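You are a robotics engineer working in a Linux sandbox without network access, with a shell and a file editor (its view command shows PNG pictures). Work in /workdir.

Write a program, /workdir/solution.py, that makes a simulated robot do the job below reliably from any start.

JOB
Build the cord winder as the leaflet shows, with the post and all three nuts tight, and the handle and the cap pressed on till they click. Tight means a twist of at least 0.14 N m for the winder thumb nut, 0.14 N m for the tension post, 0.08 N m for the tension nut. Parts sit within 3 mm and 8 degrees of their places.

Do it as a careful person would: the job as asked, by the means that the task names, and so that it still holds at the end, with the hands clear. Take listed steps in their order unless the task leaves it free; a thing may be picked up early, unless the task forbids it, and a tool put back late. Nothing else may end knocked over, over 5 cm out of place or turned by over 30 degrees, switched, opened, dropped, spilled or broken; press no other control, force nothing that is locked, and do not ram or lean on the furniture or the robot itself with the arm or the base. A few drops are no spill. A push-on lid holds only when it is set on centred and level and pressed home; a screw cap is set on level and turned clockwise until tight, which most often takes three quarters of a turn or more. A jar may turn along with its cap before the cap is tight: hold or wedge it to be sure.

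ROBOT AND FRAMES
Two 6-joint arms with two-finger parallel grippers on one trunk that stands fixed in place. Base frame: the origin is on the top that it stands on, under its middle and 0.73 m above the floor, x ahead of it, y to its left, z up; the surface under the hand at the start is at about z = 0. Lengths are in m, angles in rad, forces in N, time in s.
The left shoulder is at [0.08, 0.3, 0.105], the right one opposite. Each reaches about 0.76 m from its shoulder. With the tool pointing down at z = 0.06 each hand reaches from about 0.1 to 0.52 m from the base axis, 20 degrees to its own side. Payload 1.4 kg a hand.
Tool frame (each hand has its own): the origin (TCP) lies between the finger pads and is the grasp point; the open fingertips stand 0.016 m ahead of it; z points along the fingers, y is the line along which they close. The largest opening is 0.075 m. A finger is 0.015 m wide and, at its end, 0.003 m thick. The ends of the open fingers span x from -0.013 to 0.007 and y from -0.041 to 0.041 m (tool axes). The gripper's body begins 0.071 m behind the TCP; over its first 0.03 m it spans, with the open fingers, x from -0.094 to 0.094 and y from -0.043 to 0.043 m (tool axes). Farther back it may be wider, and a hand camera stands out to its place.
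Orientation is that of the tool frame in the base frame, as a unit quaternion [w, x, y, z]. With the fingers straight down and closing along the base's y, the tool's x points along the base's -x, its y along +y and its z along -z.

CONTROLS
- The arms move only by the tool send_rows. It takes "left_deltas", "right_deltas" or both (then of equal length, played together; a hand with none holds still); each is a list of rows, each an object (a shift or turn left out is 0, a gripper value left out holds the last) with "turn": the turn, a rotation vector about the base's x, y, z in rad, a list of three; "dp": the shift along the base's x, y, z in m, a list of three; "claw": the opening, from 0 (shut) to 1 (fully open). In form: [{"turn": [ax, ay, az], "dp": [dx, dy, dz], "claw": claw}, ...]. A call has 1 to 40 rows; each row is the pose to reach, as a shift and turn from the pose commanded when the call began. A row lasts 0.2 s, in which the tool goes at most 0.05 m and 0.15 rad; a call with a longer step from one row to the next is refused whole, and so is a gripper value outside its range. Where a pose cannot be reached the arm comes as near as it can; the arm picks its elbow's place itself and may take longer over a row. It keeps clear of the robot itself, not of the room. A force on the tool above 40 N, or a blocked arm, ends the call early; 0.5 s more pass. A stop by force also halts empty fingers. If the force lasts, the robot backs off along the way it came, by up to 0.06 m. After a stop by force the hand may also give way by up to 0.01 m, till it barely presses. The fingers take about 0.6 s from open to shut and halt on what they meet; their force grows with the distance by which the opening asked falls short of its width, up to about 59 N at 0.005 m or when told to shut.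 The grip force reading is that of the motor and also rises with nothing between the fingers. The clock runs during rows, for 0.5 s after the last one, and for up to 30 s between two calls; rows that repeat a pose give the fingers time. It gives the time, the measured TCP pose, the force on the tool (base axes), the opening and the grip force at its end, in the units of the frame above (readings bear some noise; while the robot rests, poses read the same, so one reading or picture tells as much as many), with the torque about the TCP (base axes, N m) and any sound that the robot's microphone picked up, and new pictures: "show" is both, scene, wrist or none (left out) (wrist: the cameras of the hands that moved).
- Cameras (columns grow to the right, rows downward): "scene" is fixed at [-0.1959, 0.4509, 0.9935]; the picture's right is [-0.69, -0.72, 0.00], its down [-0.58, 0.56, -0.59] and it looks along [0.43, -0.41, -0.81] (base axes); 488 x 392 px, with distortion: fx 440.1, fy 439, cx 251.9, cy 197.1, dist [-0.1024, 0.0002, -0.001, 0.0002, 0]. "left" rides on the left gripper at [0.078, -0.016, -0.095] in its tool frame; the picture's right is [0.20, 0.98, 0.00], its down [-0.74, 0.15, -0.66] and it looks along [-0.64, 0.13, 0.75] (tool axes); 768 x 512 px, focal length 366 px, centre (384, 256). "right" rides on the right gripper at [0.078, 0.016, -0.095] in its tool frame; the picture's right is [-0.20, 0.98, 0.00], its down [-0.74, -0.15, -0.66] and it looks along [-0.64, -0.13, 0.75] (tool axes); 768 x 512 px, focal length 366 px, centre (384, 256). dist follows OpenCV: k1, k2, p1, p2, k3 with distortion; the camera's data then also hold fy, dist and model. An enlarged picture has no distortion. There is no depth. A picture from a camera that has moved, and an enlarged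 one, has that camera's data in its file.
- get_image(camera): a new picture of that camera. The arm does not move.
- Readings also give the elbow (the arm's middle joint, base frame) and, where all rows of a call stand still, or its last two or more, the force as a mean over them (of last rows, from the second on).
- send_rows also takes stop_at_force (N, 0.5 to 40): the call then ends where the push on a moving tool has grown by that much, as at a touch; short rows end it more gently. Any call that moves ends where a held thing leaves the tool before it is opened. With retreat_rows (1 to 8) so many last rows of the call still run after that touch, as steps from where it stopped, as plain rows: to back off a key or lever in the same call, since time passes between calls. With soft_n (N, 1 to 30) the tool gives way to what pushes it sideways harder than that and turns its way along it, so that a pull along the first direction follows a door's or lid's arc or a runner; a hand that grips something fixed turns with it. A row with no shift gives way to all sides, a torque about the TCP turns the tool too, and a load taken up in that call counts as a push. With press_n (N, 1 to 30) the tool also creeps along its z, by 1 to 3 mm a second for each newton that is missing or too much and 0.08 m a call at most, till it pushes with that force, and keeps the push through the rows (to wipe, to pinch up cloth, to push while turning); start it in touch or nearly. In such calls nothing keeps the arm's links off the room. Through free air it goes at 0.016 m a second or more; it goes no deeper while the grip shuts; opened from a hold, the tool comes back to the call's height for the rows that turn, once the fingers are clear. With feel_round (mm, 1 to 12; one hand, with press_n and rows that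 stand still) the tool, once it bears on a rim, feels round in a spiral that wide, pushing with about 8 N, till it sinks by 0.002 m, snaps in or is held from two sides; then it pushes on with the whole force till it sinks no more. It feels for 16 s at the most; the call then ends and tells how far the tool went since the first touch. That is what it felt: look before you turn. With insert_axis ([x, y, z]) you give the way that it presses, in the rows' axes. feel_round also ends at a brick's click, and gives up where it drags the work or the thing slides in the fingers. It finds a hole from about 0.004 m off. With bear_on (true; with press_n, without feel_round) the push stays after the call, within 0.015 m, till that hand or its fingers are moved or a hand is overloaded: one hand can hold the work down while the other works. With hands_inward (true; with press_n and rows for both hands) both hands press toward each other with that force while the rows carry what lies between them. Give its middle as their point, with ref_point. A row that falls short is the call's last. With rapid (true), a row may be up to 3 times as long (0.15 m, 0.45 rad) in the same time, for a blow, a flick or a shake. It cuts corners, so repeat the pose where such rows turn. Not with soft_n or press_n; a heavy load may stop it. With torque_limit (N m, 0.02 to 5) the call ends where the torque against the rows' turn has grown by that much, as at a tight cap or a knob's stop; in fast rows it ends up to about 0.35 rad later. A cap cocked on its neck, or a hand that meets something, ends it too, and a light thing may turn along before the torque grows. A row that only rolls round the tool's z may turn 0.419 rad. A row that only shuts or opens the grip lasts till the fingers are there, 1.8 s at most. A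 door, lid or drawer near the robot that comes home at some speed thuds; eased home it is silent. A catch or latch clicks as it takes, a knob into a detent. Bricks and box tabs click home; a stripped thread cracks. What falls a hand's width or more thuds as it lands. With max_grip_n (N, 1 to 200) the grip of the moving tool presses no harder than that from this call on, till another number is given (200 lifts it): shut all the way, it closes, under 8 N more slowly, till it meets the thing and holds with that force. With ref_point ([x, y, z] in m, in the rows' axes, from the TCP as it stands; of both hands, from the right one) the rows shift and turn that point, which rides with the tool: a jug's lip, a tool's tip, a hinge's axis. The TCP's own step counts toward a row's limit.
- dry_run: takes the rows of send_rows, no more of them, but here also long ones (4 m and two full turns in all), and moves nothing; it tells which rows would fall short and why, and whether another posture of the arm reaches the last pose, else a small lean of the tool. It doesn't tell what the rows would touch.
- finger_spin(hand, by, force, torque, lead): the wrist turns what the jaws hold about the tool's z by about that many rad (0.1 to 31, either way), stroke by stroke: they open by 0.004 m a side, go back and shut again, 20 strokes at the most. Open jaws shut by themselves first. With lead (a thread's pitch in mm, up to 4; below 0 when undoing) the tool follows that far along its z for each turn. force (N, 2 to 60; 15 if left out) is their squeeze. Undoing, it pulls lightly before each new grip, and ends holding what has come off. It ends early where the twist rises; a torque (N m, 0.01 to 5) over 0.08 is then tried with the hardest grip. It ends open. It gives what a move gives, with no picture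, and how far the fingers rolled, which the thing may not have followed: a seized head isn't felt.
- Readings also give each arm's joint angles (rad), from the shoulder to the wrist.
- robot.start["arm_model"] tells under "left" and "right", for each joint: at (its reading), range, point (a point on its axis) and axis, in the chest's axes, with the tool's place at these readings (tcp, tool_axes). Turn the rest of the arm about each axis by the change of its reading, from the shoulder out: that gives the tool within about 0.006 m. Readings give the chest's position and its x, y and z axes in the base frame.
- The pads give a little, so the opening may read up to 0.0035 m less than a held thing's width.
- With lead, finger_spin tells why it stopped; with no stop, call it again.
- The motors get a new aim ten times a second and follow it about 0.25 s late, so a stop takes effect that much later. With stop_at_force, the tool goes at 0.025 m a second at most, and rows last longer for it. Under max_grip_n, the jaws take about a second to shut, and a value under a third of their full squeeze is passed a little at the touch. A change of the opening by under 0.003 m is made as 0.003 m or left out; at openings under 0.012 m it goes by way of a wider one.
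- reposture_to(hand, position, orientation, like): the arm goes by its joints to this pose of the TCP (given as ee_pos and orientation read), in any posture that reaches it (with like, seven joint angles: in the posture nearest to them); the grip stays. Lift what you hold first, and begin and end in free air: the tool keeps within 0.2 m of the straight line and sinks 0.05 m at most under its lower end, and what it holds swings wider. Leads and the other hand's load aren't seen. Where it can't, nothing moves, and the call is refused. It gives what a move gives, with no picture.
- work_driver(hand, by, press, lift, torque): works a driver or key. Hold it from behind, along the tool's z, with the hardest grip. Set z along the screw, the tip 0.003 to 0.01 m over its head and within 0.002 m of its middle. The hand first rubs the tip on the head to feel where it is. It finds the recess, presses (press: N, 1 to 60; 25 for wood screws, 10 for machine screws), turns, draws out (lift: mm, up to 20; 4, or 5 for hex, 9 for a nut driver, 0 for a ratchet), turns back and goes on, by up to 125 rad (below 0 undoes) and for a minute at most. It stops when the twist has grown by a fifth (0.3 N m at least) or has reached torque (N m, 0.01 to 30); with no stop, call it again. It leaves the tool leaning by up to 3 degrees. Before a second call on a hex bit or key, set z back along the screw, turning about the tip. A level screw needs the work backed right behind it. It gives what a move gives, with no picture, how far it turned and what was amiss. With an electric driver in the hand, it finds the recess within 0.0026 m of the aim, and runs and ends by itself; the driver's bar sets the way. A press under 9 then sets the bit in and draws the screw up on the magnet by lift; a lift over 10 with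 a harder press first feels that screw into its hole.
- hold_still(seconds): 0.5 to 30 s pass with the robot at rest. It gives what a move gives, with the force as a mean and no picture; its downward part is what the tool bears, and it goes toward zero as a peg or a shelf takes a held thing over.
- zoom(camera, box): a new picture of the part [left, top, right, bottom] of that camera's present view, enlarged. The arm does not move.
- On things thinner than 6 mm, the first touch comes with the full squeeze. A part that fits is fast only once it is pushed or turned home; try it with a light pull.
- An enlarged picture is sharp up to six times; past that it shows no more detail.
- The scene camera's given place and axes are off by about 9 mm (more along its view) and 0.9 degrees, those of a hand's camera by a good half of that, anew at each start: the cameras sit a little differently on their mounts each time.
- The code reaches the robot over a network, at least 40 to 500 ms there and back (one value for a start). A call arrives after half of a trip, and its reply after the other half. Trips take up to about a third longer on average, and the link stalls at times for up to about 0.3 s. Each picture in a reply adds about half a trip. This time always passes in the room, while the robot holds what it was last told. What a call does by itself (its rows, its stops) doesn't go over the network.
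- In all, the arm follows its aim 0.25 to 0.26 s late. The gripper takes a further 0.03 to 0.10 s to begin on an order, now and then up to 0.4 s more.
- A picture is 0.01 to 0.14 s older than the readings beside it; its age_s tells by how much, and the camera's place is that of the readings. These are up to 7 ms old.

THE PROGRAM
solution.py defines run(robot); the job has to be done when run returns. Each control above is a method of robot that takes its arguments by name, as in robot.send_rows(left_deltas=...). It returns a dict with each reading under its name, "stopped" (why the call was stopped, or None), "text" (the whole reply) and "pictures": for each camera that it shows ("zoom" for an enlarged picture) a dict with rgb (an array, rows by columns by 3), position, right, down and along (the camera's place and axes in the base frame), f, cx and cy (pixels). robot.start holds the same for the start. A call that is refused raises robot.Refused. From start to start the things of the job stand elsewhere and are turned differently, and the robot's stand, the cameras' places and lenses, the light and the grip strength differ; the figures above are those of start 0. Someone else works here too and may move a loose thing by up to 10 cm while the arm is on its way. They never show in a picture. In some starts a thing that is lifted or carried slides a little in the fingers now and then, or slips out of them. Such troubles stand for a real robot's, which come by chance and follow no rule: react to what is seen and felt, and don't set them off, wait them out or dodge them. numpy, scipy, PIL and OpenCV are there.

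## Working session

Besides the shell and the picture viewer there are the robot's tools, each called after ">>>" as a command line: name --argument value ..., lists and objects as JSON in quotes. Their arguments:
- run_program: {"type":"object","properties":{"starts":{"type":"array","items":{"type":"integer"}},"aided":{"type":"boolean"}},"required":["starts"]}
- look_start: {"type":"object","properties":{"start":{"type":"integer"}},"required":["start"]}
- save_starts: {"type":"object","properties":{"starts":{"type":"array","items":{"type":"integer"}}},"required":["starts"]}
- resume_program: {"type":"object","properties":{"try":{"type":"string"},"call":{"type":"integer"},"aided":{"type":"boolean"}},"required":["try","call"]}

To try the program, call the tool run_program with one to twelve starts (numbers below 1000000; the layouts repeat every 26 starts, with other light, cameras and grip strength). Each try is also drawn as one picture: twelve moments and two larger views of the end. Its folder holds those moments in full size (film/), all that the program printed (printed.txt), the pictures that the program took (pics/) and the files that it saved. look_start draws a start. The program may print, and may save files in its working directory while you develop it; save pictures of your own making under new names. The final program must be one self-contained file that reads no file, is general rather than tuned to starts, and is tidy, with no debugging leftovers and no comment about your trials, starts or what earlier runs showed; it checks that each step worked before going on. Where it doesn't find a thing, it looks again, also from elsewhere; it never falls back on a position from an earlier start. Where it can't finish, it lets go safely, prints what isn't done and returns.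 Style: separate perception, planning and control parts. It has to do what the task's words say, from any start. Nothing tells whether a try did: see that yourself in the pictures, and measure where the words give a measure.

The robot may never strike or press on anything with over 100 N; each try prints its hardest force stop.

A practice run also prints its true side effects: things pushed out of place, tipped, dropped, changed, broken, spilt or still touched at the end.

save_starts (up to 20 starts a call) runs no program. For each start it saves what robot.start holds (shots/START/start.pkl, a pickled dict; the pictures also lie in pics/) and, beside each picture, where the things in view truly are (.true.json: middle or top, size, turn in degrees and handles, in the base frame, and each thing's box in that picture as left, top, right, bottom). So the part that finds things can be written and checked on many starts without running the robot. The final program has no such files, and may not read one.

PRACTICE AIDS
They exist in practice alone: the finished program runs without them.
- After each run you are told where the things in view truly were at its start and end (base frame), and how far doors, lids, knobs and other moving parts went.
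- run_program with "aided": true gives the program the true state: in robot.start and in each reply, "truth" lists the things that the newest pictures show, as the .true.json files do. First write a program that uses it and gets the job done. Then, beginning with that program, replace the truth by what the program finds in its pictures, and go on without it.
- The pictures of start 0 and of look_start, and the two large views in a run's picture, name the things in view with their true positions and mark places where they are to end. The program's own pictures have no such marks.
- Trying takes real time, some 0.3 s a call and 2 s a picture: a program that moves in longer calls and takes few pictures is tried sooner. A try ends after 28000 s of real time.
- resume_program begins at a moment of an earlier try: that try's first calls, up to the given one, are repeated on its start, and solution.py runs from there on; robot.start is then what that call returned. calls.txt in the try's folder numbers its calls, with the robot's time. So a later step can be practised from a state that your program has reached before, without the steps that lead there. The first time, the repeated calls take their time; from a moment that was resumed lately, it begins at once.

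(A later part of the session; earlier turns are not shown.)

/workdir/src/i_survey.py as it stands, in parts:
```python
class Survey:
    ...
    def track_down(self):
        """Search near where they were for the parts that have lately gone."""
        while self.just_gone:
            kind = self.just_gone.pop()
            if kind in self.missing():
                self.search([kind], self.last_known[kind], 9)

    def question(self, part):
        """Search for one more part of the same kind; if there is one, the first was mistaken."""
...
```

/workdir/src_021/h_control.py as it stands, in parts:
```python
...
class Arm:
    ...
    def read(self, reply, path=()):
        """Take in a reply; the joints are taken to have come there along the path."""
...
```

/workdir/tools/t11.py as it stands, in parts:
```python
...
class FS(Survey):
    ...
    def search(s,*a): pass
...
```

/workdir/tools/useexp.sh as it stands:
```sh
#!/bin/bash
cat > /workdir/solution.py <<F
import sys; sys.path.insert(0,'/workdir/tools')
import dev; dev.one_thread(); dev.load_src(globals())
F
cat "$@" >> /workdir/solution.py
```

```bash
cd /workdir && cat src/j_skills.py
```

```text
# ======================================================================================
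# Control: taking, leaving and fitting parts
# ======================================================================================

class Hold:
    """A part in a hand."""

    def __init__(self, rig, arm, part, grasp):
        self.rig, self.arm, self.part, self.kind, self.grasp = rig, arm, part, part.kind, grasp
        self.origin, rig.hold = part.pose, self
        rig.room.things.remove(part)

    @classmethod
    def take(cls, rig, part, taking):
        """Grip a loose part and lift it."""
        arm = cls.reach_for(rig, part, taking)
        hold = cls.close(rig, arm, part, taking.grasp)
        arm.withdraw(Taking.LIFT, Taking.DRAW)
        return hold

    @classmethod
    def shove(cls, rig, part, taking, way):
        """Slide a loose part along a way with the shut fingers."""
        arm = cls.reach_for(rig, part, taking)
        arm.glide(shifted(part.pose @ taking.grasp.hand, 1.1 * way), 4 * MM)
        part.pose = shifted(part.pose, way)
        arm.glide(shifted(arm.hand, 4 * MM * (EZ - unit(way))))
        arm.withdraw(Taking.LIFT, Taking.DRAW)

    @classmethod
    def reach_for(cls, rig, part, taking):
        """Go over a loose part, look at it once more and come down, feeling for the ground if it is near. Gives the arm."""
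        arm, grasp, others = rig.arms[taking.arm.side], taking.grasp, rig.room.without(part).things
        below = room_below(part, grasp, taking.gap, ground_of(part, others))
        view = cls.hover(rig, arm, part, taking)
        rig.sight_marks(view)
        picture = arm.enlarged(view, part.middle, part.mesh.size + 14 * MM)
        fit = refit_part(view, picture, part, 13 * MM, others, rig.height_doubt(view, part.middle))
        DEV.note('refit', view, part=part, fit=fit)  #DEV
        if fit.support < 0.3:
            raise Trouble(f"the {part.kind.name} is not where it was")
        before, part.pose = part.pose, view.camera @ fit.pose
        if not part.kind.sides:
            grasp.hand = upright(0, 0, 0, azimuth((inv(part.pose) @ before)[:3, 0])) @ grasp.hand
        cls.come_down(arm, part, grasp)
        sunk = arm.touch_down(part.pose @ grasp.hand, Grasp.PAD, below, 9 * MM) if below < 4.5 * MM else None
        DEV.say('  touch below %.1f' % (below * 1e3), sunk and sunk * 1e3, arm.force)  #DEV
        if sunk is not None:
            if sunk < below - 7 * MM:
                raise Trouble(f"the fingers met something over the {part.kind.name}")
            aside = (with_depth_mended(view, part, below - sunk, MM) - part.pose)[:2, 3]
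            part.pose = shifted(part.pose, [*aside, below - sunk])
            arm.glide(shifted(part.pose @ grasp.hand, -min(below, 0.7 * MM) * EZ))
        return arm

    @staticmethod
    def hover(rig, arm, part, taking):
        rig.use(arm)
        rig.travel(arm, arm.model.solve(backed_off(part.pose @ taking.grasp.hand, Taking.LIFT, Taking.DRAW)), taking.gap)
        return rig.look(arm)

    @staticmethod
    def come_down(arm, part, grasp):
        goal = part.pose @ grasp.hand
        arm.glide(backed_off(goal, Taking.LIFT + 2 * MM), 10 * MM)
        arm.trim(Grasp.PAD, apply(goal, Grasp.PAD), 1.5 * MM, 2)
        arm.glide(goal, 7 * MM)
        if (apply(arm.hand, Grasp.PAD) - apply(goal, Grasp.PAD))[2] > 7 * MM:
            raise Trouble(f"the fingers met something over the {part.kind.name}")

    @classmethod
    def close(cls, rig, arm, part, grasp):
        arm.settle(part.pose @ grasp.hand, Grasp.PAD)
        miss = apply(part.pose @ grasp.hand, Grasp.PAD) - apply(arm.hand, Grasp.PAD)  #DEV
        arm.grip(part.kind.squeeze)
        DEV.say('  closed gap %.1f of %.1f' % (arm.gap * 1e3, grasp.width * 1e3), miss * 1e3, arm.force)  #DEV
        if not -4.5 * MM < arm.gap - grasp.width < 2.5 * MM:
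            raise Trouble(f"the fingers did not close on the {part.kind.name}")
        return cls(rig, arm, part, grasp.closed(inv(part.pose) @ arm.hand))

    @property
    def pose(self):
        return self.arm.hand @ inv(self.grasp.hand)

    @property
    def foot(self):
        """The middle of the part's lower end, in the hand's frame."""
        return apply(inv(self.grasp.hand), self.kind.height * EZ * (self.pose[2, 2] < 0))

    def is_held(self):
        return self.arm.gap > max(self.grasp.width - 9 * MM, 0.25 * self.grasp.width)

    def look(self):
        """Find how the part sits between the fingers. Gives the view."""
        if not self.is_held():
            raise Trouble(f"the {self.kind.name} has slipped out")
        view = self.rig.look(self.arm)
        picture = self.arm.enlarged(view, apply(self.pose, self.part.mesh.centre), self.part.mesh.size + 6 * MM)
        fit = fit_load(view, picture, self.kind, self.grasp.hand)
        DEV.say('  load sup %.2f' % fit.support, difference(self.arm.model.mount @ fit.pose, inv(self.grasp.hand)) * DEV.U6)  #DEV
        DEV.note('load', view, part=self.part, fit=fit, hand=self.grasp.hand)  #DEV
        if fit.support > 0.25:
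            self.grasp = Grasp(self.kind, inv(self.arm.model.mount @ fit.pose), self.grasp.width)
        return view

    def carry_over(self, goal):
        """Carry the part to the lift above the best pose of a goal. Gives that pose."""
        cost, T = goal.best(self.arm.model, self.rig.room_of(self.arm), self.grasp)
        if cost == np.inf:
            cost, T = goal.best(self.arm.model, self.rig.room_of(self.arm), self.grasp, -3 * MM)
        if cost == np.inf:
            raise Trouble(f"the {self.kind.name} cannot be left as it is held")
        self.rig.travel(self.arm, self.arm.model.solve(shifted(T, goal.lift * EZ) @ self.grasp.hand), load=self.grasp.load)
        return T

    def glide(self, T, pace=15 * MM):
        self.arm.glide(T @ self.grasp.hand, pace)

    def release(self):
        self.arm.relax()
        self.arm.set_gap(min(self.grasp.width + Grasp.ROOM_TO_LEAVE + MM, FULL_OPENING))

    def let_go(self, lift, T=None):
        """Leave the part, which then is at the pose T if that is known better than the hand tells."""
        self.part.pose = self.pose if T is None else T
        self.release()
        self.rig.hold = None
        self.rig.room.things.append(self.part)
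        self.arm.withdraw(lift)

    def set_down(self, goal):
        T = self.carry_over(goal)
        self.look()
        self.glide(shifted(T, 6 * MM * EZ))
        self.arm.touch_down(T @ self.grasp.hand, self.foot, -MM, 7 * MM)
        self.let_go(goal.lift, self.kind.grounded(self.pose, self.kind.bottom(T)))

    def lower(self):
        """Leave the part on whatever is straight under it."""
        with contextlib.suppress(Trouble):
            self.arm.touch_down(self.arm.hand, self.foot, 0.0, self.kind.bottom(self.pose))
        self.let_go(30 * MM)

    def gauge(self, view, T):
        """Correct how deep the part is thought to sit in the hand, by standing it where its pose is known to be T."""
        self.glide(shifted(T, 7 * MM * EZ), 8 * MM)
        sunk = self.arm.touch_down(T @ self.grasp.hand, self.foot, 0.0, 6 * MM)
        DEV.say('  gauge', sunk and sunk * 1e3)  #DEV
        if sunk is not None and abs(sunk) < 6 * MM:
            sight = apply(self.pose, self.part.mesh.centre) - apply(self.arm.hand, view.arm.mount[:3, 3])
            self.grasp.hand = inv(shifted(self.pose, sight * sunk / min(sight[2], -0.05))) @ self.arm.hand
        self.glide(shifted(T, 4 * MM * EZ))

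    def has_tipped(self):
        """Whether a new look shows that the part has turned between the fingers."""
        before = self.grasp.hand[2, :3]
        self.look()
        return angle_between(before, self.grasp.hand[2, :3]) > 9 * DEG

    def height_over(self, T):
        """How high the part's foot is over where it would be in the pose T."""
        return (apply(self.arm.hand, self.foot) - apply(T @ self.grasp.hand, self.foot))[2]

    def poise(self, T):
        """Bring the part down to a pose in free air, its foot truly over its place. Gives how far the arm droops."""
        droop = 0.0
        if not -1.2 * MM < self.height_over(T) < 3 * MM:
            self.glide(shifted(T, 3 * MM * EZ), 8 * MM)
            droop = np.clip(3 * MM - self.height_over(T), -MM, 6 * MM)
            self.glide(shifted(T, droop * EZ), 3 * MM)
        self.arm.trim(self.foot, apply(T @ self.grasp.hand, self.foot), 0.5 * MM, 4)
        return droop

    def can_be_at(self, T):
        """Whether the hand can hold the part in a pose, with room to spare for the joints."""
        body = self.rig.body(self.arm)
        q = self.arm.model.solve(np.array([shifted(T, rise * EZ) for rise in (0, 6 * MM)]) @ self.grasp.hand)
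        return body.reaches(q).all() and body.clearance(q).min() > -MM

    def line_up(self, T, wanted, period):
        """Turn the part at the pose T till it points in a wanted direction, give or take whole periods."""
        least = wrap((wanted - azimuth(T[:3, 0])) * 2 * np.pi / period) * period / (2 * np.pi)
        goal = next((each for each in spun(T, np.array([least, least - np.sign(least) * period])) if self.can_be_at(each)), T)
        for each in (T, goal):
            self.glide(shifted(each, 4 * MM * EZ), 8 * MM)
        self.poise(goal)

    def lead_through(self, seat, gate, tooth=0.0):
        """Lower the part past a height over its seat at which it may catch. Gives the seat as turned or shifted, or None.

        It feels for teeth by turning, and else ever further to the sides, mostly along the pads, where it is least sure."""
        random, across = np.random.default_rng(round(self.arm.reply["clock"])), unit(self.arm.hand[:3, 1] * [1, 1, 0])
        for attempt in range(10 if tooth else 8):
            aim = turned(seat, tooth * ((attempt + 1) // 2) * (-1) ** attempt * EZ)
            if not tooth:
                aside = random.uniform(0.3, 0.5) * (-1) ** attempt * np.cross(across, EZ) + random.uniform(-0.25, 0.25) * across
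                aim = shifted(aim, attempt * MM * aside)
            if attempt and tooth and not self.can_be_at(shifted(aim, gate * EZ)):
                continue
            droop = self.poise(shifted(aim, (gate + 2.5 * MM) * EZ))
            e0 = apply(self.arm.hand, self.foot) - apply(aim @ self.grasp.hand, self.foot)  #DEV
            self.glide(shifted(aim, (gate + min(droop, 2 * MM) - 7 * MM) * EZ), 2.5 * MM)
            DEV.gate(self, gate, attempt, e0, apply(self.arm.hand, self.foot) - apply(aim @ self.grasp.hand, self.foot), droop)  #DEV
            if self.height_over(aim) < gate - 2.8 * MM:
                return aim
            if self.kind.tips and self.has_tipped():
                break
        return None

    def press_home(self):
        """Press down ever harder till the part clicks. Tells whether it did."""
        arm = self.arm
        arm.grip(200)
        for force in (8, 15, 22, 28, 34, 40, 45):
            if self.rig.clicked() or arm.force[2] > 32:
                break
            arm.exert(self.pose[:3, 3], -force * EZ)
            DEV.say('  press', force, arm.force, self.pose[2, 3] * 1e3, arm.heard)  #DEV
        return self.rig.clicked()


class Screwing:
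    """Turns a part that sits on its thread home, stroke by stroke, and tightens it."""

    def __init__(self, hold, seat, twist):
        self.hold, self.arm, self.axis, self.twist = hold, hold.arm, seat[:3, 3], twist
        self.body = hold.rig.body(hold.arm, hold.grasp.width + Grasp.ROOM_TO_LEAVE + MM)
        self.squeeze = 80 * twist + 4

    def arc_of(self, hand):
        return arc_nearest(screwing_arcs(self.body, hand, self.axis, MM))

    def run(self):
        """Tells whether the part has become tight."""
        arm, kind = self.arm, self.hold.kind
        self.start_thread()
        hand = turned(arm.hand, swing_between(arm.hand[:3, 2], -EZ))
        hand[:3, 3] = self.axis + (kind.waists[0, 1] + 2 * MM + FINGER_TIP[0, 2]) * EZ
        arc = self.arc_of(hand)
        if arc is None:
            raise Trouble(f"there is no room to turn the {kind.name}")
        self.hold.release()
        at, turned_by = np.clip(0, *arc), 0.0
        arm.glide(turned(hand, at * EZ))
        DEV.say('  arc', np.array(arc) / DEG)  #DEV
        while turned_by < 16 * 2 * np.pi:
            arm.circle(hand, self.axis, at, arc[1])
            arm.grip(self.squeeze)
            if not self.hold.is_held():
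                raise Trouble(f"the {kind.name} is not on its thread")
            stiff = self.stroke(hand, arc[1], arc[0])
            turned_by += arc[1] - arc[0]
            self.hold.release()
            at = self.angle_of(hand, arc[0])
            if stiff or turned_by > 7 * 2 * np.pi:
                start = min(arc[0] + 100 * DEG, arc[1])
                arm.circle(hand, self.axis, at, start)
                if self.tighten(hand, start, arc[0]):
                    return True
                self.hold.release()
                at = self.angle_of(hand, start)
        return False

    def angle_of(self, hand, near):
        """By how much the hand is turned from a pose."""
        return near + wrap(azimuth(self.arm.hand[:3, 0]) - azimuth(hand[:3, 0]) - near)

    def start_thread(self):
        """Press lightly while turning the part back and then forward, without letting go of it."""
        hand = shifted(self.arm.hand, (self.axis - self.hold.pose[:3, 3]) * [1, 1, 0])
        arc = self.arc_of(hand)
        if arc and arc[0] <= 0 <= arc[1]:
            self.arm.grip(self.squeeze)
            self.stroke(hand, 0, arc[1], 2.5)
            self.stroke(hand, arc[1], arc[0], 2.5)

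    def stroke(self, hand, start, end, force=1.5):
        """Turn with a light grip, in which a seated part slips. Tells whether the part resisted."""
        try:
            self.arm.circle(hand, self.axis, start, end, force)
        except Trouble:
            DEV.say('  stroke stopped', self.arm.reply['stopped'])  #DEV
            if np.linalg.norm(self.arm.force) > 20:
                raise
            return True
        DEV.stroke(self, hand, end)  #DEV
        return self.arm.twist > 0.07 + 0.35 * self.twist

    def tighten(self, hand, start, end):
        """Turn by small steps with the hardest grip. Tells whether the twist rose well over what makes the part tight."""
        arm, enough, twists = self.arm, 0.11 + 1.8 * self.twist, [0.0]
        arm.grip(200)
        for angle in np.arange(start - 4 * DEG, end, -4 * DEG):
            arm.follow(arm.model.solve(turned(hand, angle * EZ)[None]))
            twists.append(arm.twist)
            DEV.twisted(self, hand, angle)  #DEV
            if twists[-1] > enough or len(twists) > 8 and max(twists) < 0.14:
                break
        return max(twists) > 0.85 * enough
```

```bash
cd /workdir && cat src/c_models.py; cat tools/t11.py; cat tools/bench.py
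```

```text
# ======================================================================================
# Models of the hand, the fixtures and the parts (lengths in mm, measured from pictures)
# ======================================================================================

TOOTH = [(-3.5, 2.4), (0.0, 1.9), (2.4, 0.68)]
FULL_OPENING = 75 * MM
FINGER_TIP = np.array([[6.5, 0, 16], [-5.7, 0, 16]]) * MM
FINGER_SKEW = rot(np.array([0.38, -0.35, 0.29]) * DEG)


def mirrored(solids, side):
    return [(loops * [1, -1, 1])[:, ::-1] for loops in solids] if side == "left" else solids


def finger_solids(gap):
    """The right hand's fingers in its tool frame, each from its sections as (z, outer y)."""
    solids = []
    for sign, sections in ((1, [(-61.4, 24.7), (-53.5, 24.8), (-11.1, 7.5), (16, 3.0)]),
                           (-1, [(-61.4, 23.4), (-47.4, 23.1), (-10.4, 7.8), (16, 3.1)])):
        loops = []
        for z, outer in sections:
            inner, back = np.interp(z, [-61.4, 16], [4.2, 0]), np.interp(z, [-61.4, 16], [-78.2, -6.3])
            loops.append([(6.3, inner, z), (6.3, outer, z), (back, outer, z), (back, inner, z)])
        loops = np.array(loops) + [0, gap / MM / 2, 0]
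        caps = np.repeat(loops[[0, -1]].mean(1, keepdims=True), 4, 1)
        loops = np.concatenate([caps[:1], loops, caps[1:]])
        solids.append((loops if sign > 0 else (loops * [1, -1, 1])[:, ::-1]) @ FINGER_SKEW.T)
    return solids


@functools.lru_cache(32)
def hand_meshes(gap, side):
    """The fingers and the palm."""
    half = gap / MM / 2
    palm = [box(-87, 8, -half - 26, -half + 37, -75, -59), box(-87, -3, -48, 48, -100, -64)]
    return Mesh(*mirrored(finger_solids(gap), side)), Mesh(*mirrored(palm, side))


@functools.lru_cache(32)
def hand_spheres(gap):
    """Spheres (x, y, z, radius) that fill the hand, with a margin that grows away from the fingertips."""
    spheres = []
    for z in (14.5, 11.5, 7.5, 2, -5, -13, -22, -32, -43, -54):
        inner, back = np.interp(z, [-61.4, 16], [4.2, 0]), np.interp(z, [-61.4, 16], [-77.5, -5.6])
        radius = (np.interp(z, [-50, -11, 16], [24.5, 7.8, 3.0]) - inner) / 2
        first, last = back + 1.2 * radius, 6.5 - radius
        spheres += [(x, sign * (gap / MM / 2 + inner + radius), z, radius + 0.04 * (14.5 - z)) for sign in (1, -1)
                    for x in np.linspace(first, last, int((last - first) / max(1.4 * radius, 4)) + 2)]
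    spheres += [(x, sign * (gap / MM / 2 + y), -42 + 0.42 * (x + 56), 7)
                for x, y, sign in lattice(np.linspace(-56, -88, 5), [7, 18], [1, -1])]
    width = max(gap / MM / 2 + 37, 48) - 10
    spheres += [(x, y, -70, 14) for x, y in lattice(np.linspace(-80, 0, 6), np.linspace(-width, width, 7))]
    spheres += [(x, y, -95, 26) for x, y in lattice([-72, -44, -14], [-30, 0, 30])]
    spheres += [(x, y, -102, 22) for x, y in lattice([30, 60, 88], [-14, 14])]
    spheres += [(-44, 0, z, 38) for z in (-125, -166)]
    return np.array(spheres) * MM


# Spheres that fill the upper arm, the forearm and the wrist at zero angles, by the number of their link.
ARM_SPHERES = {1: np.array([(20, 0, z, 50) for z in (130, 200, 264)]) * MM,
               2: np.array([(x, 0, 324, 45) for x in (60, 120, 190, 265)]) * MM,
               3: np.array([(x, 0, 250, 38) for x in (305, 335)]) * MM}
UPPER_ARM = Mesh(*[cylinder(55, z, z + 30, 12, (20, 0)) for z in range(0, 300, 30)])
FOLDED_ARM = Mesh(cylinder(60, 0, 400), box(-160, 245, -70, 70, 140, 520))
SHOULDER = Mesh(box(-45, 44, -104, 104, 0, 8), cylinder(48, 0, 140))
TRUNK_FOOT = Mesh(cylinder(54, 0, 28), cylinder(46, 28, 55))
POLE = Mesh(cylinder(35, 50, 120), *[cylinder(22, z, z + 80, 12) for z in range(120, 600, 80)])

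PLATE_TOP, WASHER_TOP = 14, 16
CRANK_X, IDLER_X, REEL_X, POST_X, SLOT_X = -101, -40.5, 0, 62.4, 106.5
PLATE_OUTLINE = rounded_box(-158.4, 127, -47.9, 47.9, 10)


def spindle(x, washer, shoulder, tip):
    return [cylinder(washer, PLATE_TOP - 1, WASHER_TOP, 24, (x, 0)),
            lathe([(0, 15), (5, 15), (5, shoulder), (3, shoulder + 0.5), (3, tip), (0, tip)], 16, (x, 0))]


PLATE = Mesh(prism(PLATE_OUTLINE, 0, PLATE_TOP),
             cylinder(3.3, 13, 14.02, 16, (POST_X, 0)),
             box(SLOT_X - 2.95, SLOT_X + 2.95, -6.45, 6.45, 13, 14.02),
             *[cylinder(4.8, 13, 18.4, 16, (x, y)) for x in (-147, 115.6) for y in (-36.1, 36.1)],
             *spindle(CRANK_X, 15, 55, 64), *spindle(IDLER_X, 10, 35, 42.4), *spindle(REEL_X, 9, 87, 96.4))
LETTERING = box(28, 100, -42, -28, 13, 14.02)

BOARD_TOP, BOARD_HOLE = 12, (67.5, 12.8, 22)
BOARD = Mesh(box(-92.3, 92.3, -112.7, 112.7, 0, BOARD_TOP),
             tube(3.4, 11, 11, BOARD_HOLE[2], 24) + [*BOARD_HOLE[:2], 0],
             lathe([(0, 11), (16, 11), (16, 19.4), (7.5, 19.4), (7.5, 22.3), (0, 22.3)], 24, (-52.4, 75)),
             cylinder(2.5, 11, 21, 16, (65, -45)), box(67, 81, 65, 85, 11, 24.7))

# The leaflet's frame lies in its face; the wall stands behind it.
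LEAFLET_FACE = pose(np.array([0, -96.5, 1.5]) * MM, rot(60 * DEG * EX))
LEAFLET = Mesh(box(-211, 211, 0, 301, -3, 0))
BEHIND_LEAFLET = Mesh(box(-215, 215, -90, 100, 0, 12), box(-215, 215, 30, 100, 0, 230), box(-2000, 2000, 150, 500, 0, 1500))
# What the hands keep clear of till the table has been searched: parts anywhere, and cones beside the leaflet.
LOW_THINGS, TALL_THINGS = Mesh(box(-400, 900, -900, 900, 0, 70)), Mesh(box(215, 700, -45, 150, 0, 170))
CONE = Mesh(lathe([(0, 0), (47, 0), (44, 70), (37, 145), (17, 145), (15, 165), (0, 165)], 24))


class Kind:
    """A kind of part. Its frame stands on its underside, as it is built in.

    tone: its lightness, redness and warmth against those of the table.
    waists: where the fingers may take it, each a radius and the lowest and highest z in mm, the best first.
    sides: for a part that is not round, the azimuths along which the fingers may close, one list for each waist.
    period: the turn after which it looks the same; zero for a round part.
    reversible: it fits either way up. blind: its ends differ mainly by the bore in the lower one.
    stands: it stands firmly on the table. tips: a light push turns it between the fingers.
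    clarity: the least support that its edges have in a picture."""

    def __init__(self, name, tone, mesh, waists, squeeze=30, sides=None, period=0.0, reversible=False, blind=False, stands=True,
                 tips=False, clarity=0.4):
        self.name, self.mesh, self.squeeze, self.period, self.reversible = name, mesh, squeeze, period, reversible
        self.waists, self.sides, self.blind, self.stands, self.tips = np.array(waists) * MM, sides, blind, stands, tips
        self.tone, self.clarity, self.height = np.float32(tone), clarity, mesh.vertices[:, 2].max()
        self.flip = turned(np.eye(4), np.pi * EX, [0, 0, self.height / 2])
        self.skin = np.c_[self.spread_points(60), np.zeros(60)]
        self.rests = []
        for normal in [-EZ, *mesh.resting_normals()]:
            if all(self.apart(normal, -rest[2, :3]) > 12 * DEG for rest in self.rests):
                self.rests.append(self.grounded(pose(rotation=rot(swing_between(normal, -EZ))), 0.0))

    def apart(self, a, b):
        """How much two directions in the part's frame differ, given its symmetry."""
        if self.sides:
            return angle_between(a, b)
        a, b = (abs(v[2]) if self.reversible else v[2] for v in (a, b))
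        return abs(np.arcsin(np.clip(a, -1, 1)) - np.arcsin(np.clip(b, -1, 1)))

    def spread_points(self, count):
        points = np.vstack([self.mesh.vertices, self.mesh.middles])
        distances, chosen = np.linalg.norm(points - self.mesh.centre, axis=1), []
        for _ in range(count):
            chosen.append(points[distances.argmax()])
            distances = np.minimum(distances, np.linalg.norm(points - chosen[-1], axis=1))
        return np.array(chosen)

    def bottom(self, T):
        return (self.mesh.vertices @ T[2, :3]).min() + T[2, 3]

    def grounded(self, T, level):
        return shifted(T, (level - self.bottom(T)) * EZ)


def gear(teeth):
    return prism(gear_outline(teeth, 1.25 * teeth - 0.18), 0, 9.4)


def knurled_nut(radius, hub, height):
    return Mesh(lathe([(3.9, 0), (hub, 0), (hub, 4.1), (radius, 4.1), (radius, height), (3.4, height)]))


YELLOW, BLUE, WHITE, WOOD = (-0.35, 0.09, 1.03), (-0.7, -0.5, -1.0), (0.12, -0.06, -0.13), (-0.3, 0.15, 0.2)
ORANGE, BLACK, RED, STEEL = (-0.3, 0.51, 0.75), (-1.03, -0.12, -0.29), (-0.58, 1.02, 0.35), (0.05, -0.08, -0.22)
BRASS, GREEN = (-0.45, 0.17, 0.85), (-0.54, -0.53, 0.03)
PIN_X, ARM_TOP, CRANK_TEETH = 50, 37.5, 28
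PINION = Kind("reel pinion", YELLOW,
              Mesh(gear(12), cylinder(11.15, 9, 13), lathe([(0, 10), (8.8, 10), (8.8, 18.8), (0, 18.8)], 6),
                   tube(5.3, 7.55, 10, 69.4, 24)),
              [(7.55, 50, 70), (7.55, 24, 50)], period=60 * DEG)
IDLER = Kind("idler gear", BLUE, Mesh(gear(20), tube(5.3, 10.03, 9, 19.4)),
             [(10, 11, 20), (27.2, 1.5, 9.4)], period=18 * DEG)
CRANK_ARM = Mesh(prism(stadium(7, PIN_X, 9), 29.4, ARM_TOP - 0.01),
                 lathe([(0, 37), (3.95, 37), (3.95, 59.5), (3, 61.8), (0, 61.8)], 16, (PIN_X, 0)))
CRANK = Kind("crank wheel", WHITE, Mesh(gear(CRANK_TEETH), tube(5.3, 12.9, 9, ARM_TOP), *CRANK_ARM.solids),
             [(12.9, 20, 38)], squeeze=45, sides=[[90, 270]], period=360 * DEG)
HANDLE = Kind("crank handle", WOOD,
              Mesh(lathe([(5, 0), (7.9, 0), (9.4, 3), (9.4, 33.3), (7.3, 35.7), (0, 35.7), (0, 25), (4.2, 25)])),
              [(9.4, 16, 33)], squeeze=45, blind=True)
CAP = Kind("idler cap", ORANGE,
           Mesh(lathe([(3.6, 0), (8.95, 0), (8.95, 9.9), (7.55, 11.1), (0, 11.1), (0, 8), (3.2, 8)])),
           [(9, 2, 10)], squeeze=45, blind=True)
THUMB_NUT = Kind("thumb nut", BLACK, knurled_nut(11.6, 7.45, 14), [(11.8, 3, 14)])
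DRIVE_FLANGE = Kind("drive flange", BLACK,
                    Mesh(np.array([ring(r, z, 36) for r, z in [(hexagon(17.6), 0), (28.05, 0), (28.05, 5.1),
                                                               (14.15, 5.1), (14.15, 11.4), (hexagon(17.2), 11.4)]])),
                    [(14.1, 6, 11.5), (28, 1.2, 5)], period=60 * DEG)
CORE = Kind("reel core", WOOD, Mesh(tube(14.5, 17, 0, 43.4)), [(17, 26, 44)], squeeze=8, reversible=True, clarity=0.58)
TOP_FLANGE = Kind("top flange", RED,
                  Mesh(lathe([(7.95, 0), (14, 0), (14, 6.8), (28.2, 6.8), (28.2, 11.7), (7.95, 11.7)], 40)),
                  [(28, 3, 12)])
POST = Kind("tension post", STEEL,
            Mesh(lathe([(0, 0), (2.75, 0), (2.75, 8.1), (8.95, 8.1), (8.95, 36.7), (7.6, 36.7), (7.6, 43.8),
                        (2.55, 43.8), (2.55, 70), (0, 70)], 24)),
            [(9, 22, 37), (9, 8, 22), (2.55, 46, 68)], squeeze=45, stands=False, clarity=0.36)
DISC = Kind("tension disc", STEEL,
            Mesh(lathe([(3.35, 3.7), (8.9, 3.7), (13.95, 0), (14, 0), (14, 0.9), (9, 4.7), (3.35, 4.7)]),
                 crease=25 * DEG),
            [(14, -4, 4.5)], squeeze=22, tips=True, clarity=0.45)
SPRING = Kind("tension spring", STEEL, Coil(4.32, [0.45, *np.linspace(1.35, 12.65, 6), 13.55]),
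              [(4.7, 4, 14)], squeeze=8, reversible=True, tips=True, clarity=0.34)
TENSION_NUT = Kind("tension nut", BRASS, knurled_nut(9.65, 6, 13), [(9.8, 3, 13)])
GUIDE_BLADE = lofted([(stadium(12 + inset, 48.2, 9 - inset), z) for inset, z in [
    (0.8, -4), (0.4, -3.89), (0.11, -3.6), (0, -3.2), (0, 3.2), (0.11, 3.6), (0.4, 3.89), (0.8, 4)]])
GUIDE_TENON = lofted([(rounded_box(-x, x, -y, y), z) for x, y, z in [(1.6, 5, 0), (2.6, 6, 1.2), (2.6, 6, 12.5)]])
GUIDE = Kind("cord guide", GREEN, Mesh(on_end(GUIDE_BLADE), on_end(cylinder(4.95, -4.15, 4.15, 16, (48.9, 0))), GUIDE_TENON),
             [(4, 26, 42), (9.05, 30, 48)], sides=[[0, 180], [90, 270]], period=180 * DEG, stands=False, clarity=0.44)
KIT = [PINION, IDLER, CRANK, HANDLE, CAP, THUMB_NUT, THUMB_NUT, DRIVE_FLANGE, CORE, TOP_FLANGE, POST, DISC, DISC, SPRING,
       TENSION_NUT, GUIDE]

# Where the board's holders keep parts, in the board's frame.
HOLDERS = [(DISC, pose(np.array([-53, -41, 17.2]) * MM)), (DISC, pose(np.array([12, -41, 21]) * MM) @ DISC.flip),
           (GUIDE, pose(np.array([74, 75, 12.5]) * MM)), (POST, pose(np.array([*BOARD_HOLE[:2], BOARD_HOLE[2] - 8.1]) * MM))]
# offline planner test from true poses
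exec(open('/workdir/tools/rp.py').read()); exec(open('exp/full.py').read().split('def print')[0])
dev.one_thread(); import builtins
OUT=[]; DEV.say=lambda *a:OUT.append(' '.join(str(np.round(x)) if isinstance(x,(float,np.ndarray)) else str(x) for x in a).strip())
class FS(Survey):
    def __init__(s,rig): s.rig,s.room=rig,rig.room; s.mounted=set(); s.last_known={}; s.doubted=None; s.just_gone=set(); s.tabletop=(SEARCH_GRID.x>-0.1)&(SEARCH_GRID.x<0.8)&(np.abs(SEARCH_GRID.y)<0.75)
    def inspect(s,p): return True
    def search(s,*a): pass
def take(cls,rig,part,t):
    h=cls(rig,rig.arms[t.arm.side],part,t.grasp.closed()); return h
def set_down(s,goal):
    c,T=goal.best(s.arm.model,s.rig.room_of(s.arm),s.grasp); assert c<np.inf
    T=at_rest_(s.kind,T); s.part.pose=T; s.rig.hold=None; s.rig.room.things.append(s.part)
def at_rest_(kind,T):
    down=-T[2,:3]; rest=min(kind.rests,key=lambda r:kind.apart(down,-r[2,:3])); face=-rest[2,:3]
    if not kind.sides: face=np.r_[unit(down[:2])*np.linalg.norm(face[:2]),abs(face[2])*np.sign(down[2]) if kind.reversible else face[2]]
    T=kind.grounded(turned(T,swing_between(T[:3,:3]@face,-EZ),apply(T,kind.mesh.centre)),0.); return T@kind.flip if kind.reversible and T[2,2]<0 else T
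def shove(cls,rig,part,t,way): part.pose=shifted(part.pose,way)
Hold.take=classmethod(take); Hold.set_down=set_down; Hold.shove=classmethod(shove)
def world(run):
    R=Replay(run); n=int(next(l for l in open(R.run+'/log.txt') if 'STEP' in l).split()[0]); n=min(m for m in R.views if m>n)
    job=Job(R); rig=job.rig; cal=rig.calibration
    for sd,a in cal.arms.items(): v=R.views[R.last_view(n,sd)]; a.set_errors(v['errors']); a.mount=v['mount']
    cal.guess(PLATE,R.views[n]['plate']); rig.room.things=R.things(n)
    job.survey=FS(rig); job.handling=Handling(rig,job.survey)
    return rig,job
if __name__=='__main__':
  rng=np.random.default_rng(int(sys.argv[1]))
  for s in sys.argv[2:]:
    rig,job=world(s); res=[]
    for p in job.survey.loose(): p.pose=turned(p.pose,EZ*rng.uniform(0,6.3)*(abs(p.pose[2,2])<.9),p.middle)
    for st in STEPS:
        if not job.survey.loose(st.kind): continue
        OUT.clear(); t0=time.time(); ok=True
        for _ in range(8):
            if job.clear_plate(): break
        try: h=job.handling.fetch(st,functools.partial(job.goal_of,st)); part=h.part; rig.room.things.append(part)
        except Trouble as e: OUT.append('FAIL '+str(e)); part=job.survey.loose(st.kind)[0]
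        if len(OUT)>1 or time.time()-t0>5 or float(OUT[0].split()[1])>10: res.append('  %s (%.0fs): %s'%(st.name,time.time()-t0,' | '.join(OUT).replace('plan ','').replace("'",'').replace('right','R').replace('left','L').replace('layover','lay')))
        part.pose=job.seat_of(st)@upright(0,0,0,np.pi*(st.kind is CRANK)); job.placed[st]=part; job.survey.mounted.add(part)
    builtins.print(s,'\n'.join(res),flush=True)
# planner bench: single parts at random places in real layouts.  usage: bench.py seed0 seed1 [v]  |  bench.py -l seed...
import sys,os
main=__name__; __name__='x'
exec(open('/workdir/tools/t11.py').read())
RUNS=[r[5:] for r in sorted(glob.glob('runs/022*'))+sorted(glob.glob('runs/020*'))+['runs/018_start63'] if r[-2:] not in('39','50')]
W={}
def snap(rig,job):
    for p in job.survey.loose():
        if p.kind in(DISC,GUIDE):
            h=holders_near(rig.room.things,p.kind,p.middle,45*MM if p.kind is GUIDE else 25*MM)
            if h: p.pose=h[0]
def cached(run):
    if run not in W:
        rig,job=world(run); snap(rig,job); W[run]=rig,job,[(t,t.pose) for t in rig.room.things]
    rig,job,th=W[run]; rig.room.things=[Thing(t.mesh,T,t.kind) for t,T in th]; rig.hold=None
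    job.placed={}; job.survey.mounted=set(); job.handling=Handling(rig,job.survey)
    G=np.stack([SEARCH_GRID.x,SEARCH_GRID.y,0*SEARCH_GRID.x],-1); u=apply(inv(rig.calibration.plate),G)
    job.survey.tabletop=(np.abs(u[...,0]+0.02)<0.6)&(u[...,1]>-0.39)&(u[...,1]<0.4)
    return rig,job
def case(seed):
    rng=np.random.default_rng(seed); run=RUNS[rng.integers(len(RUNS))]; rig,job=cached(run); P=rig.calibration.plate
    st=STEPS[rng.integers(len(STEPS))]; kind=st.kind
    for s in STEPS[:STEPS.index(st)]:
        part=next(iter(job.survey.loose(s.kind)),None)
        if part is None: part=Thing(s.kind.mesh,np.eye(4),s.kind); rig.room.things.append(part)
        part.pose=job.seat_of(s)@upright(0,0,0,np.pi*(s.kind is CRANK)); job.placed[s]=part; job.survey.mounted.add(part)
    for p in job.survey.loose():
        u=apply(inv(P),p.middle)
        if -0.17<u[0]<0.14 and abs(u[1])<0.06: rig.room.things.remove(p)
    if kind in(DISC,GUIDE):
        old=rig.room.of_shape(BOARD)[0].pose; new=P@upright(rng.uniform(.25,.33),rng.uniform(-.12,.045) if rng.random()<0.5 else rng.uniform(0,.045),0,rng.uniform(-15,25)*DEG)
        rig.room.put(BOARD,new); B=Room(rig.room.of_shape(BOARD))
        for p in job.survey.loose():
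            if p.kind in(DISC,GUIDE): p.pose=new@inv(old)@p.pose
            elif B.gaps(p.middle[None],0.012,0.03)[0]<0: rig.room.things.remove(p)
        if not job.survey.loose(kind): return None
        return rig,job,st,job.survey.loose(kind)[0],run
    for p in job.survey.loose(kind): rig.room.things.remove(p)
    rest=max(kind.rests,key=lambda r:-abs(r[2,2])) if kind in(HANDLE,POST) else kind.rests[0]
    for _ in range(500):
        u=rng.uniform(-0.49,0.1) if STEPS.index(st)<5 else rng.uniform(-0.1,0.48)
        T=P@upright(u,rng.uniform(-0.26,0.24),0,rng.uniform(0,6.3))@shifted(rest,-apply(rest,kind.mesh.centre)*[1,1,0]); m=apply(T,kind.mesh.centre)
        T=kind.grounded(T,level_under(rig.room.things,m)); uu=apply(inv(P),m)
        r=min(np.linalg.norm((m-a.kinematics.origin)[:2]) for a in rig.arms.values())
        if 0.11<r<0.73 and not(-0.17<uu[0]<0.14 and abs(uu[1])<0.05) and rig.room.gaps(apply(T,kind.skin[:,:3])+[0,0,1e-4],0.,0.03).min()>0: break
    part=Thing(kind.mesh,T,kind); rig.room.things.append(part)
    return rig,job,st,part,run
def attempt(rig,job,st):
    OUT.clear()
    for _ in range(2):
        try: job.handling.fetch(st,functools.partial(job.goal_of,st)); return True
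        except Trouble as e:
            OUT.append('FAIL '+str(e)[-12:])
            if 'lies' in str(e): break
    return False
def where(rig,part):
    m=part.middle; r=min(np.linalg.norm((m-a.kinematics.origin)[:2]) for a in rig.arms.values()); sk=apply(part.pose,part.kind.skin[:,:3])
    near=sorted((Room([t]).gaps(sk,0.,0.06).min(),name_of(t)) for t in rig.room.things if t is not part)
    return '%s r %.0f near %s'%(np.round(m*1e3).astype(int),r*1e3,','.join('%s:%.0f'%(n.split()[-1],g*1e3) for g,n in near[:3] if g<0.05))
def short(): return ' | '.join(OUT).replace('plan ','').replace("'",'').replace('right','R').replace('left','L').replace('layover','lay').replace('inf None | ','').replace('   0.]',']').replace('.0 ',' ')
if main=='__main__':
    seeds=[int(s) for s in sys.argv[2:]] if sys.argv[1]=='-l' else range(int(sys.argv[1]),int(sys.argv[2])); n=bad=0
    for seed in seeds:
        c=case(seed)
        if not c: continue
        rig,job,st,part,run=c; w=where(rig,part); t0=time.time(); ok=attempt(rig,job,st); n+=1; bad+=not ok
        if not ok or sys.argv[1]=='-l' or any('inf' in o for o in OUT): builtins.print('ok  ' if ok else 'FAIL',seed,run[-2:],part.kind.name,w,'%.0fs'%(time.time()-t0),short()[:200],flush=True)
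    builtins.print('done',n,'failed',bad)
```

```bash
cd /workdir && tools/useexp.sh exp/full.py && python - <<'E'
import re
s=open('tools/t11.py').read()
s=s.replace("    def search(s,*a): pass\n","    def search(s,*a,**kw): pass\n    def question(s,p): pass\n    def track_down(s): pass\n")
open('tools/t11.py','w').write(s)
E
(time python tools/t11.py 0 022_start39 022_start48 ) 2>&1 | cut -c1-260 | tail -30 &
(time python tools/bench.py -l 21 42 124 ) 2>&1 | cut -c1-260 | tail; wait
```

```text
FAIL 21 46 tension disc [ 269 -436   20] r 249 near BOARD:5 5s FAIL n as it lies
FAIL 42 42 tension disc [ 526 -253   20] r 469 near BOARD:5 4s FAIL n as it lies
FAIL 124 88 tension disc [ 514 -313   20] r 454 near BOARD:5 3s FAIL n as it lies
done 3 failed 3

real	0m13.591s
user	0m13.078s
sys	0m0.424s
022_start39   reel pinion (2s): aside tension post R 90 | 3.3 (R, 16)
  crank handle (3s): inf None | FAIL the crank handle cannot be taken as it lies
  top flange (20s): inf None | shove top flange R [-42.  74.   0.] 54.0 | inf None | shove top flange R [-74. -42.   0.] 50.0 | 4.4 (R, 32)
  tension post (6s): 9.4 (R, 90) lay | 6.9 (R, 45)
  lower tension disc (34s): inf None | FAIL the tension disc cannot be taken as it lies
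  tension spring (4s): inf None | aside cord guide R 52 | inf None | shove tension spring R [-82. -22.   0.] 54.0 | 4.9 (R, 37)
022_start48   reel pinion (2s): aside tension post R 66 | 4.1 (R, 32)
  thumb nut on the reel (2s): 16.2 (R, 135) lay | 7.3 (R, 54)

real	1m25.193s
user	1m24.405s
sys	0m0.580s
```

```bash
cd /workdir && cat src/h_control.py
```

```text
# ======================================================================================
# Control: the arms
# ======================================================================================

class Trouble(Exception):
    """A step did not go as planned; the job looks again and tries anew."""


class OutOfSight(Trouble):
    """No camera can be brought near a place."""


# What the numerical libraries raise where a picture shows too little to reckon with.
DEGENERATE = (ArithmeticError, IndexError, ValueError, QhullError, cv2.error)


class Arm:
    """Moves one arm by its joints, making up for their friction, and keeps what it last read."""

    STIFFNESS = np.array([100.0, 120.0, 100.0, 10.0, 10.0, 10.0])
    ROW_SHIFT, ROW_TURN, ROWS = 0.048, 0.145, 40

    def __init__(self, robot, model):
        self.robot, self.model, self.side, self.kinematics = robot, model, model.side, model.kinematics
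        self.q, self.lag, self.reply = self.kinematics.from_reply(robot.start), np.zeros(6), robot.start
        self.heard, self.squeezing, self.other = "", False, None
        self.lose_track()

    @staticmethod
    def drag(q):
        """By how much each joint trails its command; friction grows with the load on it."""
        reach = 0.264 * np.sin(q[1]) + 0.25 * np.cos(q[1] + q[2] - 0.24)
        return np.array([5, max(33 * reach - 1, 4), 9.3, 5 + 6 * abs(q[1:4].sum()), 5 + 6 * abs(q[4]), 6.3]) * 1e-3

    @property
    def gap(self):
        return self.reply[self.side + "_finger_gap"]

    @property
    def force(self):
        return np.array(self.reply[self.side + "_contact_force"])

    @property
    def hand(self):
        return self.model.hand(self.q, self.lag)

    def read(self, reply, path=()):
        """Take in a reply; the joints are taken to have come there along the path."""
        q = self.kinematics.from_reply(reply)
        trail = np.array([self.q, *path]) if len(path) else np.array([self.q, q])
        steps = np.diff(trail, axis=0)
        share = np.abs(steps) + 1e-9
        for step in steps + (q - trail[-1]) * share / share.sum(0):
            self.lag = np.clip(self.lag - step / TrueArm.PLAY, -1, 1)
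        self.q, self.reply = q, reply

    @property
    def twist(self):
        """The moment with which the hand turns what it holds clockwise, as seen from above."""
        return self.reply[self.side + "_moment"][2]

    def lose_track(self):
        """Take the readings for the command, which is no longer known exactly."""
        self.aim, self.sent, self.way, self.adrift = self.q, self.kinematics.forward(self.q), np.zeros(6), True

    def reposture(self, q):
        """Let the robot go to the joint angles by itself, which also makes its command known."""
        T = self.kinematics.forward(q)
        x, y, z, w = Rotation.from_matrix(T[:3, :3]).as_quat()
        try:
            self.read(self.robot.reposture_to(hand=self.side, position=T[:3, 3].round(4).tolist(), orientation=[w, x, y, z]))
        except self.robot.Refused as refusal:
            raise Trouble(f"a move of the {self.side} arm was refused: {refusal}") from None
        self.aim, self.sent, self.way, self.adrift = np.array(q), T, np.zeros(6), False

    def command(self, aims, path=(), claw=None, **options):
        """Send joint commands as rows, splitting the steps that are too long and rounding them as the robot does."""
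        rows, last = [], self.aim
        for aim in np.clip(aims, self.kinematics.lower + 0.004, self.kinematics.upper - 0.004):
            step = difference(self.kinematics.forward(aim), self.kinematics.forward(last))
            turn = max(np.linalg.norm(step[3:]), np.abs(aim - last).max())
            count = int(max(np.linalg.norm(step[:3]) / self.ROW_SHIFT, turn / self.ROW_TURN)) + 1
            rows, last = [*rows, *np.linspace(last, aim, count + 1)[1:]], aim
        while rows:
            steps = np.array([difference(T, self.sent) for T in self.kinematics.forward(np.array(rows[:self.ROWS]))])
            steps = np.c_[steps[:, :3].round(4), steps[:, 3:].round(3)]
            count = next((i for i, step in enumerate(steps) if np.linalg.norm(step[3:]) > 2.9), len(steps))
            deltas = [{"dp": step[:3].tolist(), "turn": step[3:].tolist()} for step in steps[:count]]
            if claw is not None:
                deltas[0]["claw"], self.squeezing = float(np.clip(claw / FULL_OPENING, 0, 1)), claw == 0
            try:
                reply = self.robot.send_rows(**{self.side + "_deltas": deltas}, **options)
            except self.robot.Refused as refusal:
                self.adrift = True
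                raise Trouble(f"a move of the {self.side} arm was refused: {refusal}") from None
            self.heard += str(reply.get("heard", ""))
            if reply["stopped"] or "out of reach" in reply["text"]:
                self.halt(reply, np.array([self.aim, *rows[:count]]))
            self.aim, self.sent, rows = rows[count - 1], nudged(self.sent, steps[count - 1]), rows[count:]
        self.read(reply, path)

    def halt(self, reply, trail):
        """Give up a move that ended early, which resets both arms' commands; from a barred posture go back along the trail."""
        barred = not reply["stopped"] and not self.adrift
        for arm in (self, self.other):
            arm.read(reply)
            arm.lose_track()
        if barred:
            self.kinematics.barred = np.vstack([self.kinematics.barred, self.q])
            self.command(trail[:np.abs(trail - self.q).sum(1).argmin() or 1][:-4:-1])
        raise Trouble(f"the {self.side} arm was stopped: {reply['stopped'] or 'out of reach'}")

    def follow(self, path, push=0.0, **options):
        """Run through readings, one for each row, each joint commanded ahead by its friction."""
        aims, last = [], self.q
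        for q in path:
            moving = np.abs(q - last) > 4e-4
            self.way, last = np.where(moving, np.sign(q - last), self.way), np.where(moving, q, last)
            aims.append(q + self.way * self.drag(q))
        self.command(np.array(aims) + push, path, **options)

    def move(self, waypoints, speed=1.0, **options):
        """Run the joints straight from one waypoint to the next, slowing down at each."""
        path, last = [], self.q
        for q in waypoints:
            poses = self.kinematics.forward(np.linspace(last, q, 9))
            steps = np.array([difference(b, a) for a, b in zip(poses, poses[1:])])
            rows = 8 * max(np.linalg.norm(steps[:, :3], axis=1).max() / 0.042, np.linalg.norm(steps[:, 3:], axis=1).max() / 0.13)
            path += [last + share * (q - last) for share in eased(rows / speed)]
            last = q
        self.follow(path, **options)

    def line(self, start, goal, pace):
        """Readings that take the true hand straight from one pose to another, by about pace metres a row."""
        step = difference(goal, start)
        rows = max(np.linalg.norm(step[:3]) / pace, np.linalg.norm(step[3:]) / 0.12)
        return self.model.solve(np.array([nudged(start, share * step) for share in eased(rows)]))

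    def passable(self, path):
        """The beginning of a path, as far as it is within the arm's limits or at least no further beyond them than now."""
        return path[np.cumprod(self.kinematics.margin(path) > min(self.kinematics.margin(self.q) - 0.01, 0)) > 0]

    def glide(self, goal, pace=15 * MM):
        path = self.line(self.model.hand(self.q), goal, pace)
        if len(self.passable(path)) < len(path):
            raise Trouble(f"the {self.side} arm cannot reach that far")
        self.follow(path)

    def withdraw(self, lift, draw=0.0):
        """Rise straight, then draw back along the fingers, as far as the arm can."""
        top = backed_off(self.hand, lift)
        legs = [self.line(self.model.hand(self.q), top, 10 * MM), self.line(top, backed_off(top, 0, draw), 15 * MM)]
        path = self.passable(np.vstack(legs[:1 + (draw > 0)]))
        if len(path):
            self.follow(path)

    def touch_down(self, T, point, expected, most):
        """Sink slowly from the pose T till a point of the hand's frame is held up. Gives how far it got, or None."""
        for depth in np.arange(expected + 5 * MM, most + 5 * MM, 3 * MM):
            self.glide(shifted(T, -depth * EZ), 2.5 * MM)
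            sunk = (apply(T, point) - apply(self.hand, point))[2]
            if sunk < depth - 3.8 * MM:
                return sunk
        return None

    def settle(self, T, point):
        """Make up for what a point of the hand's frame has fallen short of the pose T."""
        for _ in range(3):
            miss = apply(T, point) - apply(self.hand, point)
            if np.linalg.norm(miss[:2]) < 1.8 * MM and miss[2] > -1.2 * MM or miss[2] < -6 * MM:
                break
            self.glide(shifted(T, 0.3 * miss))

    def wound(self, q, point, wrench):
        """By how much the joints' commands must lead for the hand to exert a force at a point, and a moment."""
        return self.model.sensitivity(q, self.lag, point)[:, :6].T @ wrench / self.STIFFNESS

    def exert(self, point, force=(0, 0, 0), moment=(0, 0, 0)):
        lead = self.wound(self.q, point, np.r_[force, moment])
        self.command([self.q + lead + np.clip(lead, -self.drag(self.q), self.drag(self.q))] * 2)

    def relax(self):
        self.way = np.zeros(6)
        self.command([self.q])

    def circle(self, hand, axis, start, end, force=0.0, **options):
        """Turn the hand's pose about a vertical axis from one angle to another, pressing down with a force."""
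        turns = start + (end - start) * eased(abs(end - start) / 0.135)
        path = self.model.solve(hinged(twist(EZ, axis), turns) @ hand)
        push = np.array([self.wound(q, axis, np.r_[0, 0, -force, 0, 0, 0]) for q in path])
        self.follow(path, push, **options)

    def trim(self, point, target, tolerance, tries=6):
        """Bring a point of the hand's frame over a target, moving only the wrist, whose steps are the finest."""
        for _ in range(tries):
            now = apply(self.hand, point)
            if np.linalg.norm((target - now)[:2]) < tolerance:
                break
            step = np.zeros(6)
            step[3:5] = np.linalg.solve(self.model.sensitivity(self.q, self.lag, now)[:2, 3:5], (target - now)[:2])
            step[np.abs(step) < 0.45 * tolerance / Body.LEVERS] = 0
            self.way = np.sign(step)
            self.command([self.q + step + self.way * (self.drag(self.q) + TrueArm.PLAY * (self.way * self.lag + 1))])

    def set_gap(self, gap):
        self.command([self.aim], claw=gap, max_grip_n=200)

    def grip(self, force):
        self.command([self.aim], claw=0.0, max_grip_n=force)

    def view(self):
        reply = self.robot.get_image(camera=self.side)
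        return View(self.model, self.q, self.lag, self.gap, Picture(reply["pictures"][self.side]))

    def enlarged(self, view, point, radius):
        """An enlarged picture of what lies within a radius of a point."""
        seen = apply(inv(view.camera), point)
        size = np.array([view.picture.width, view.picture.height])
        half = np.clip(view.picture.f * radius / max(seen[2], 0.03), 43, 255) * np.array([1.5, 1])
        middle = np.clip(view.picture.project(seen), half, size - half)
        reply = self.robot.zoom(camera=self.side, box=np.r_[middle - half, middle + half].astype(int).tolist())
        return Picture(reply["pictures"]["zoom"])


def eased(rows):
    """The shares of a way at the ends of about so many rows, beginning and ending slowly."""
    count = int(np.ceil(rows + 2.2)) if rows > 0.8 else 1 + int(rows > 0.3)
    paces = np.minimum(np.minimum(np.arange(1, count + 1) * 0.45, np.arange(count, 0, -1) ** 1.5 * 0.17), 1)
    return np.cumsum(paces) / paces.sum()
```

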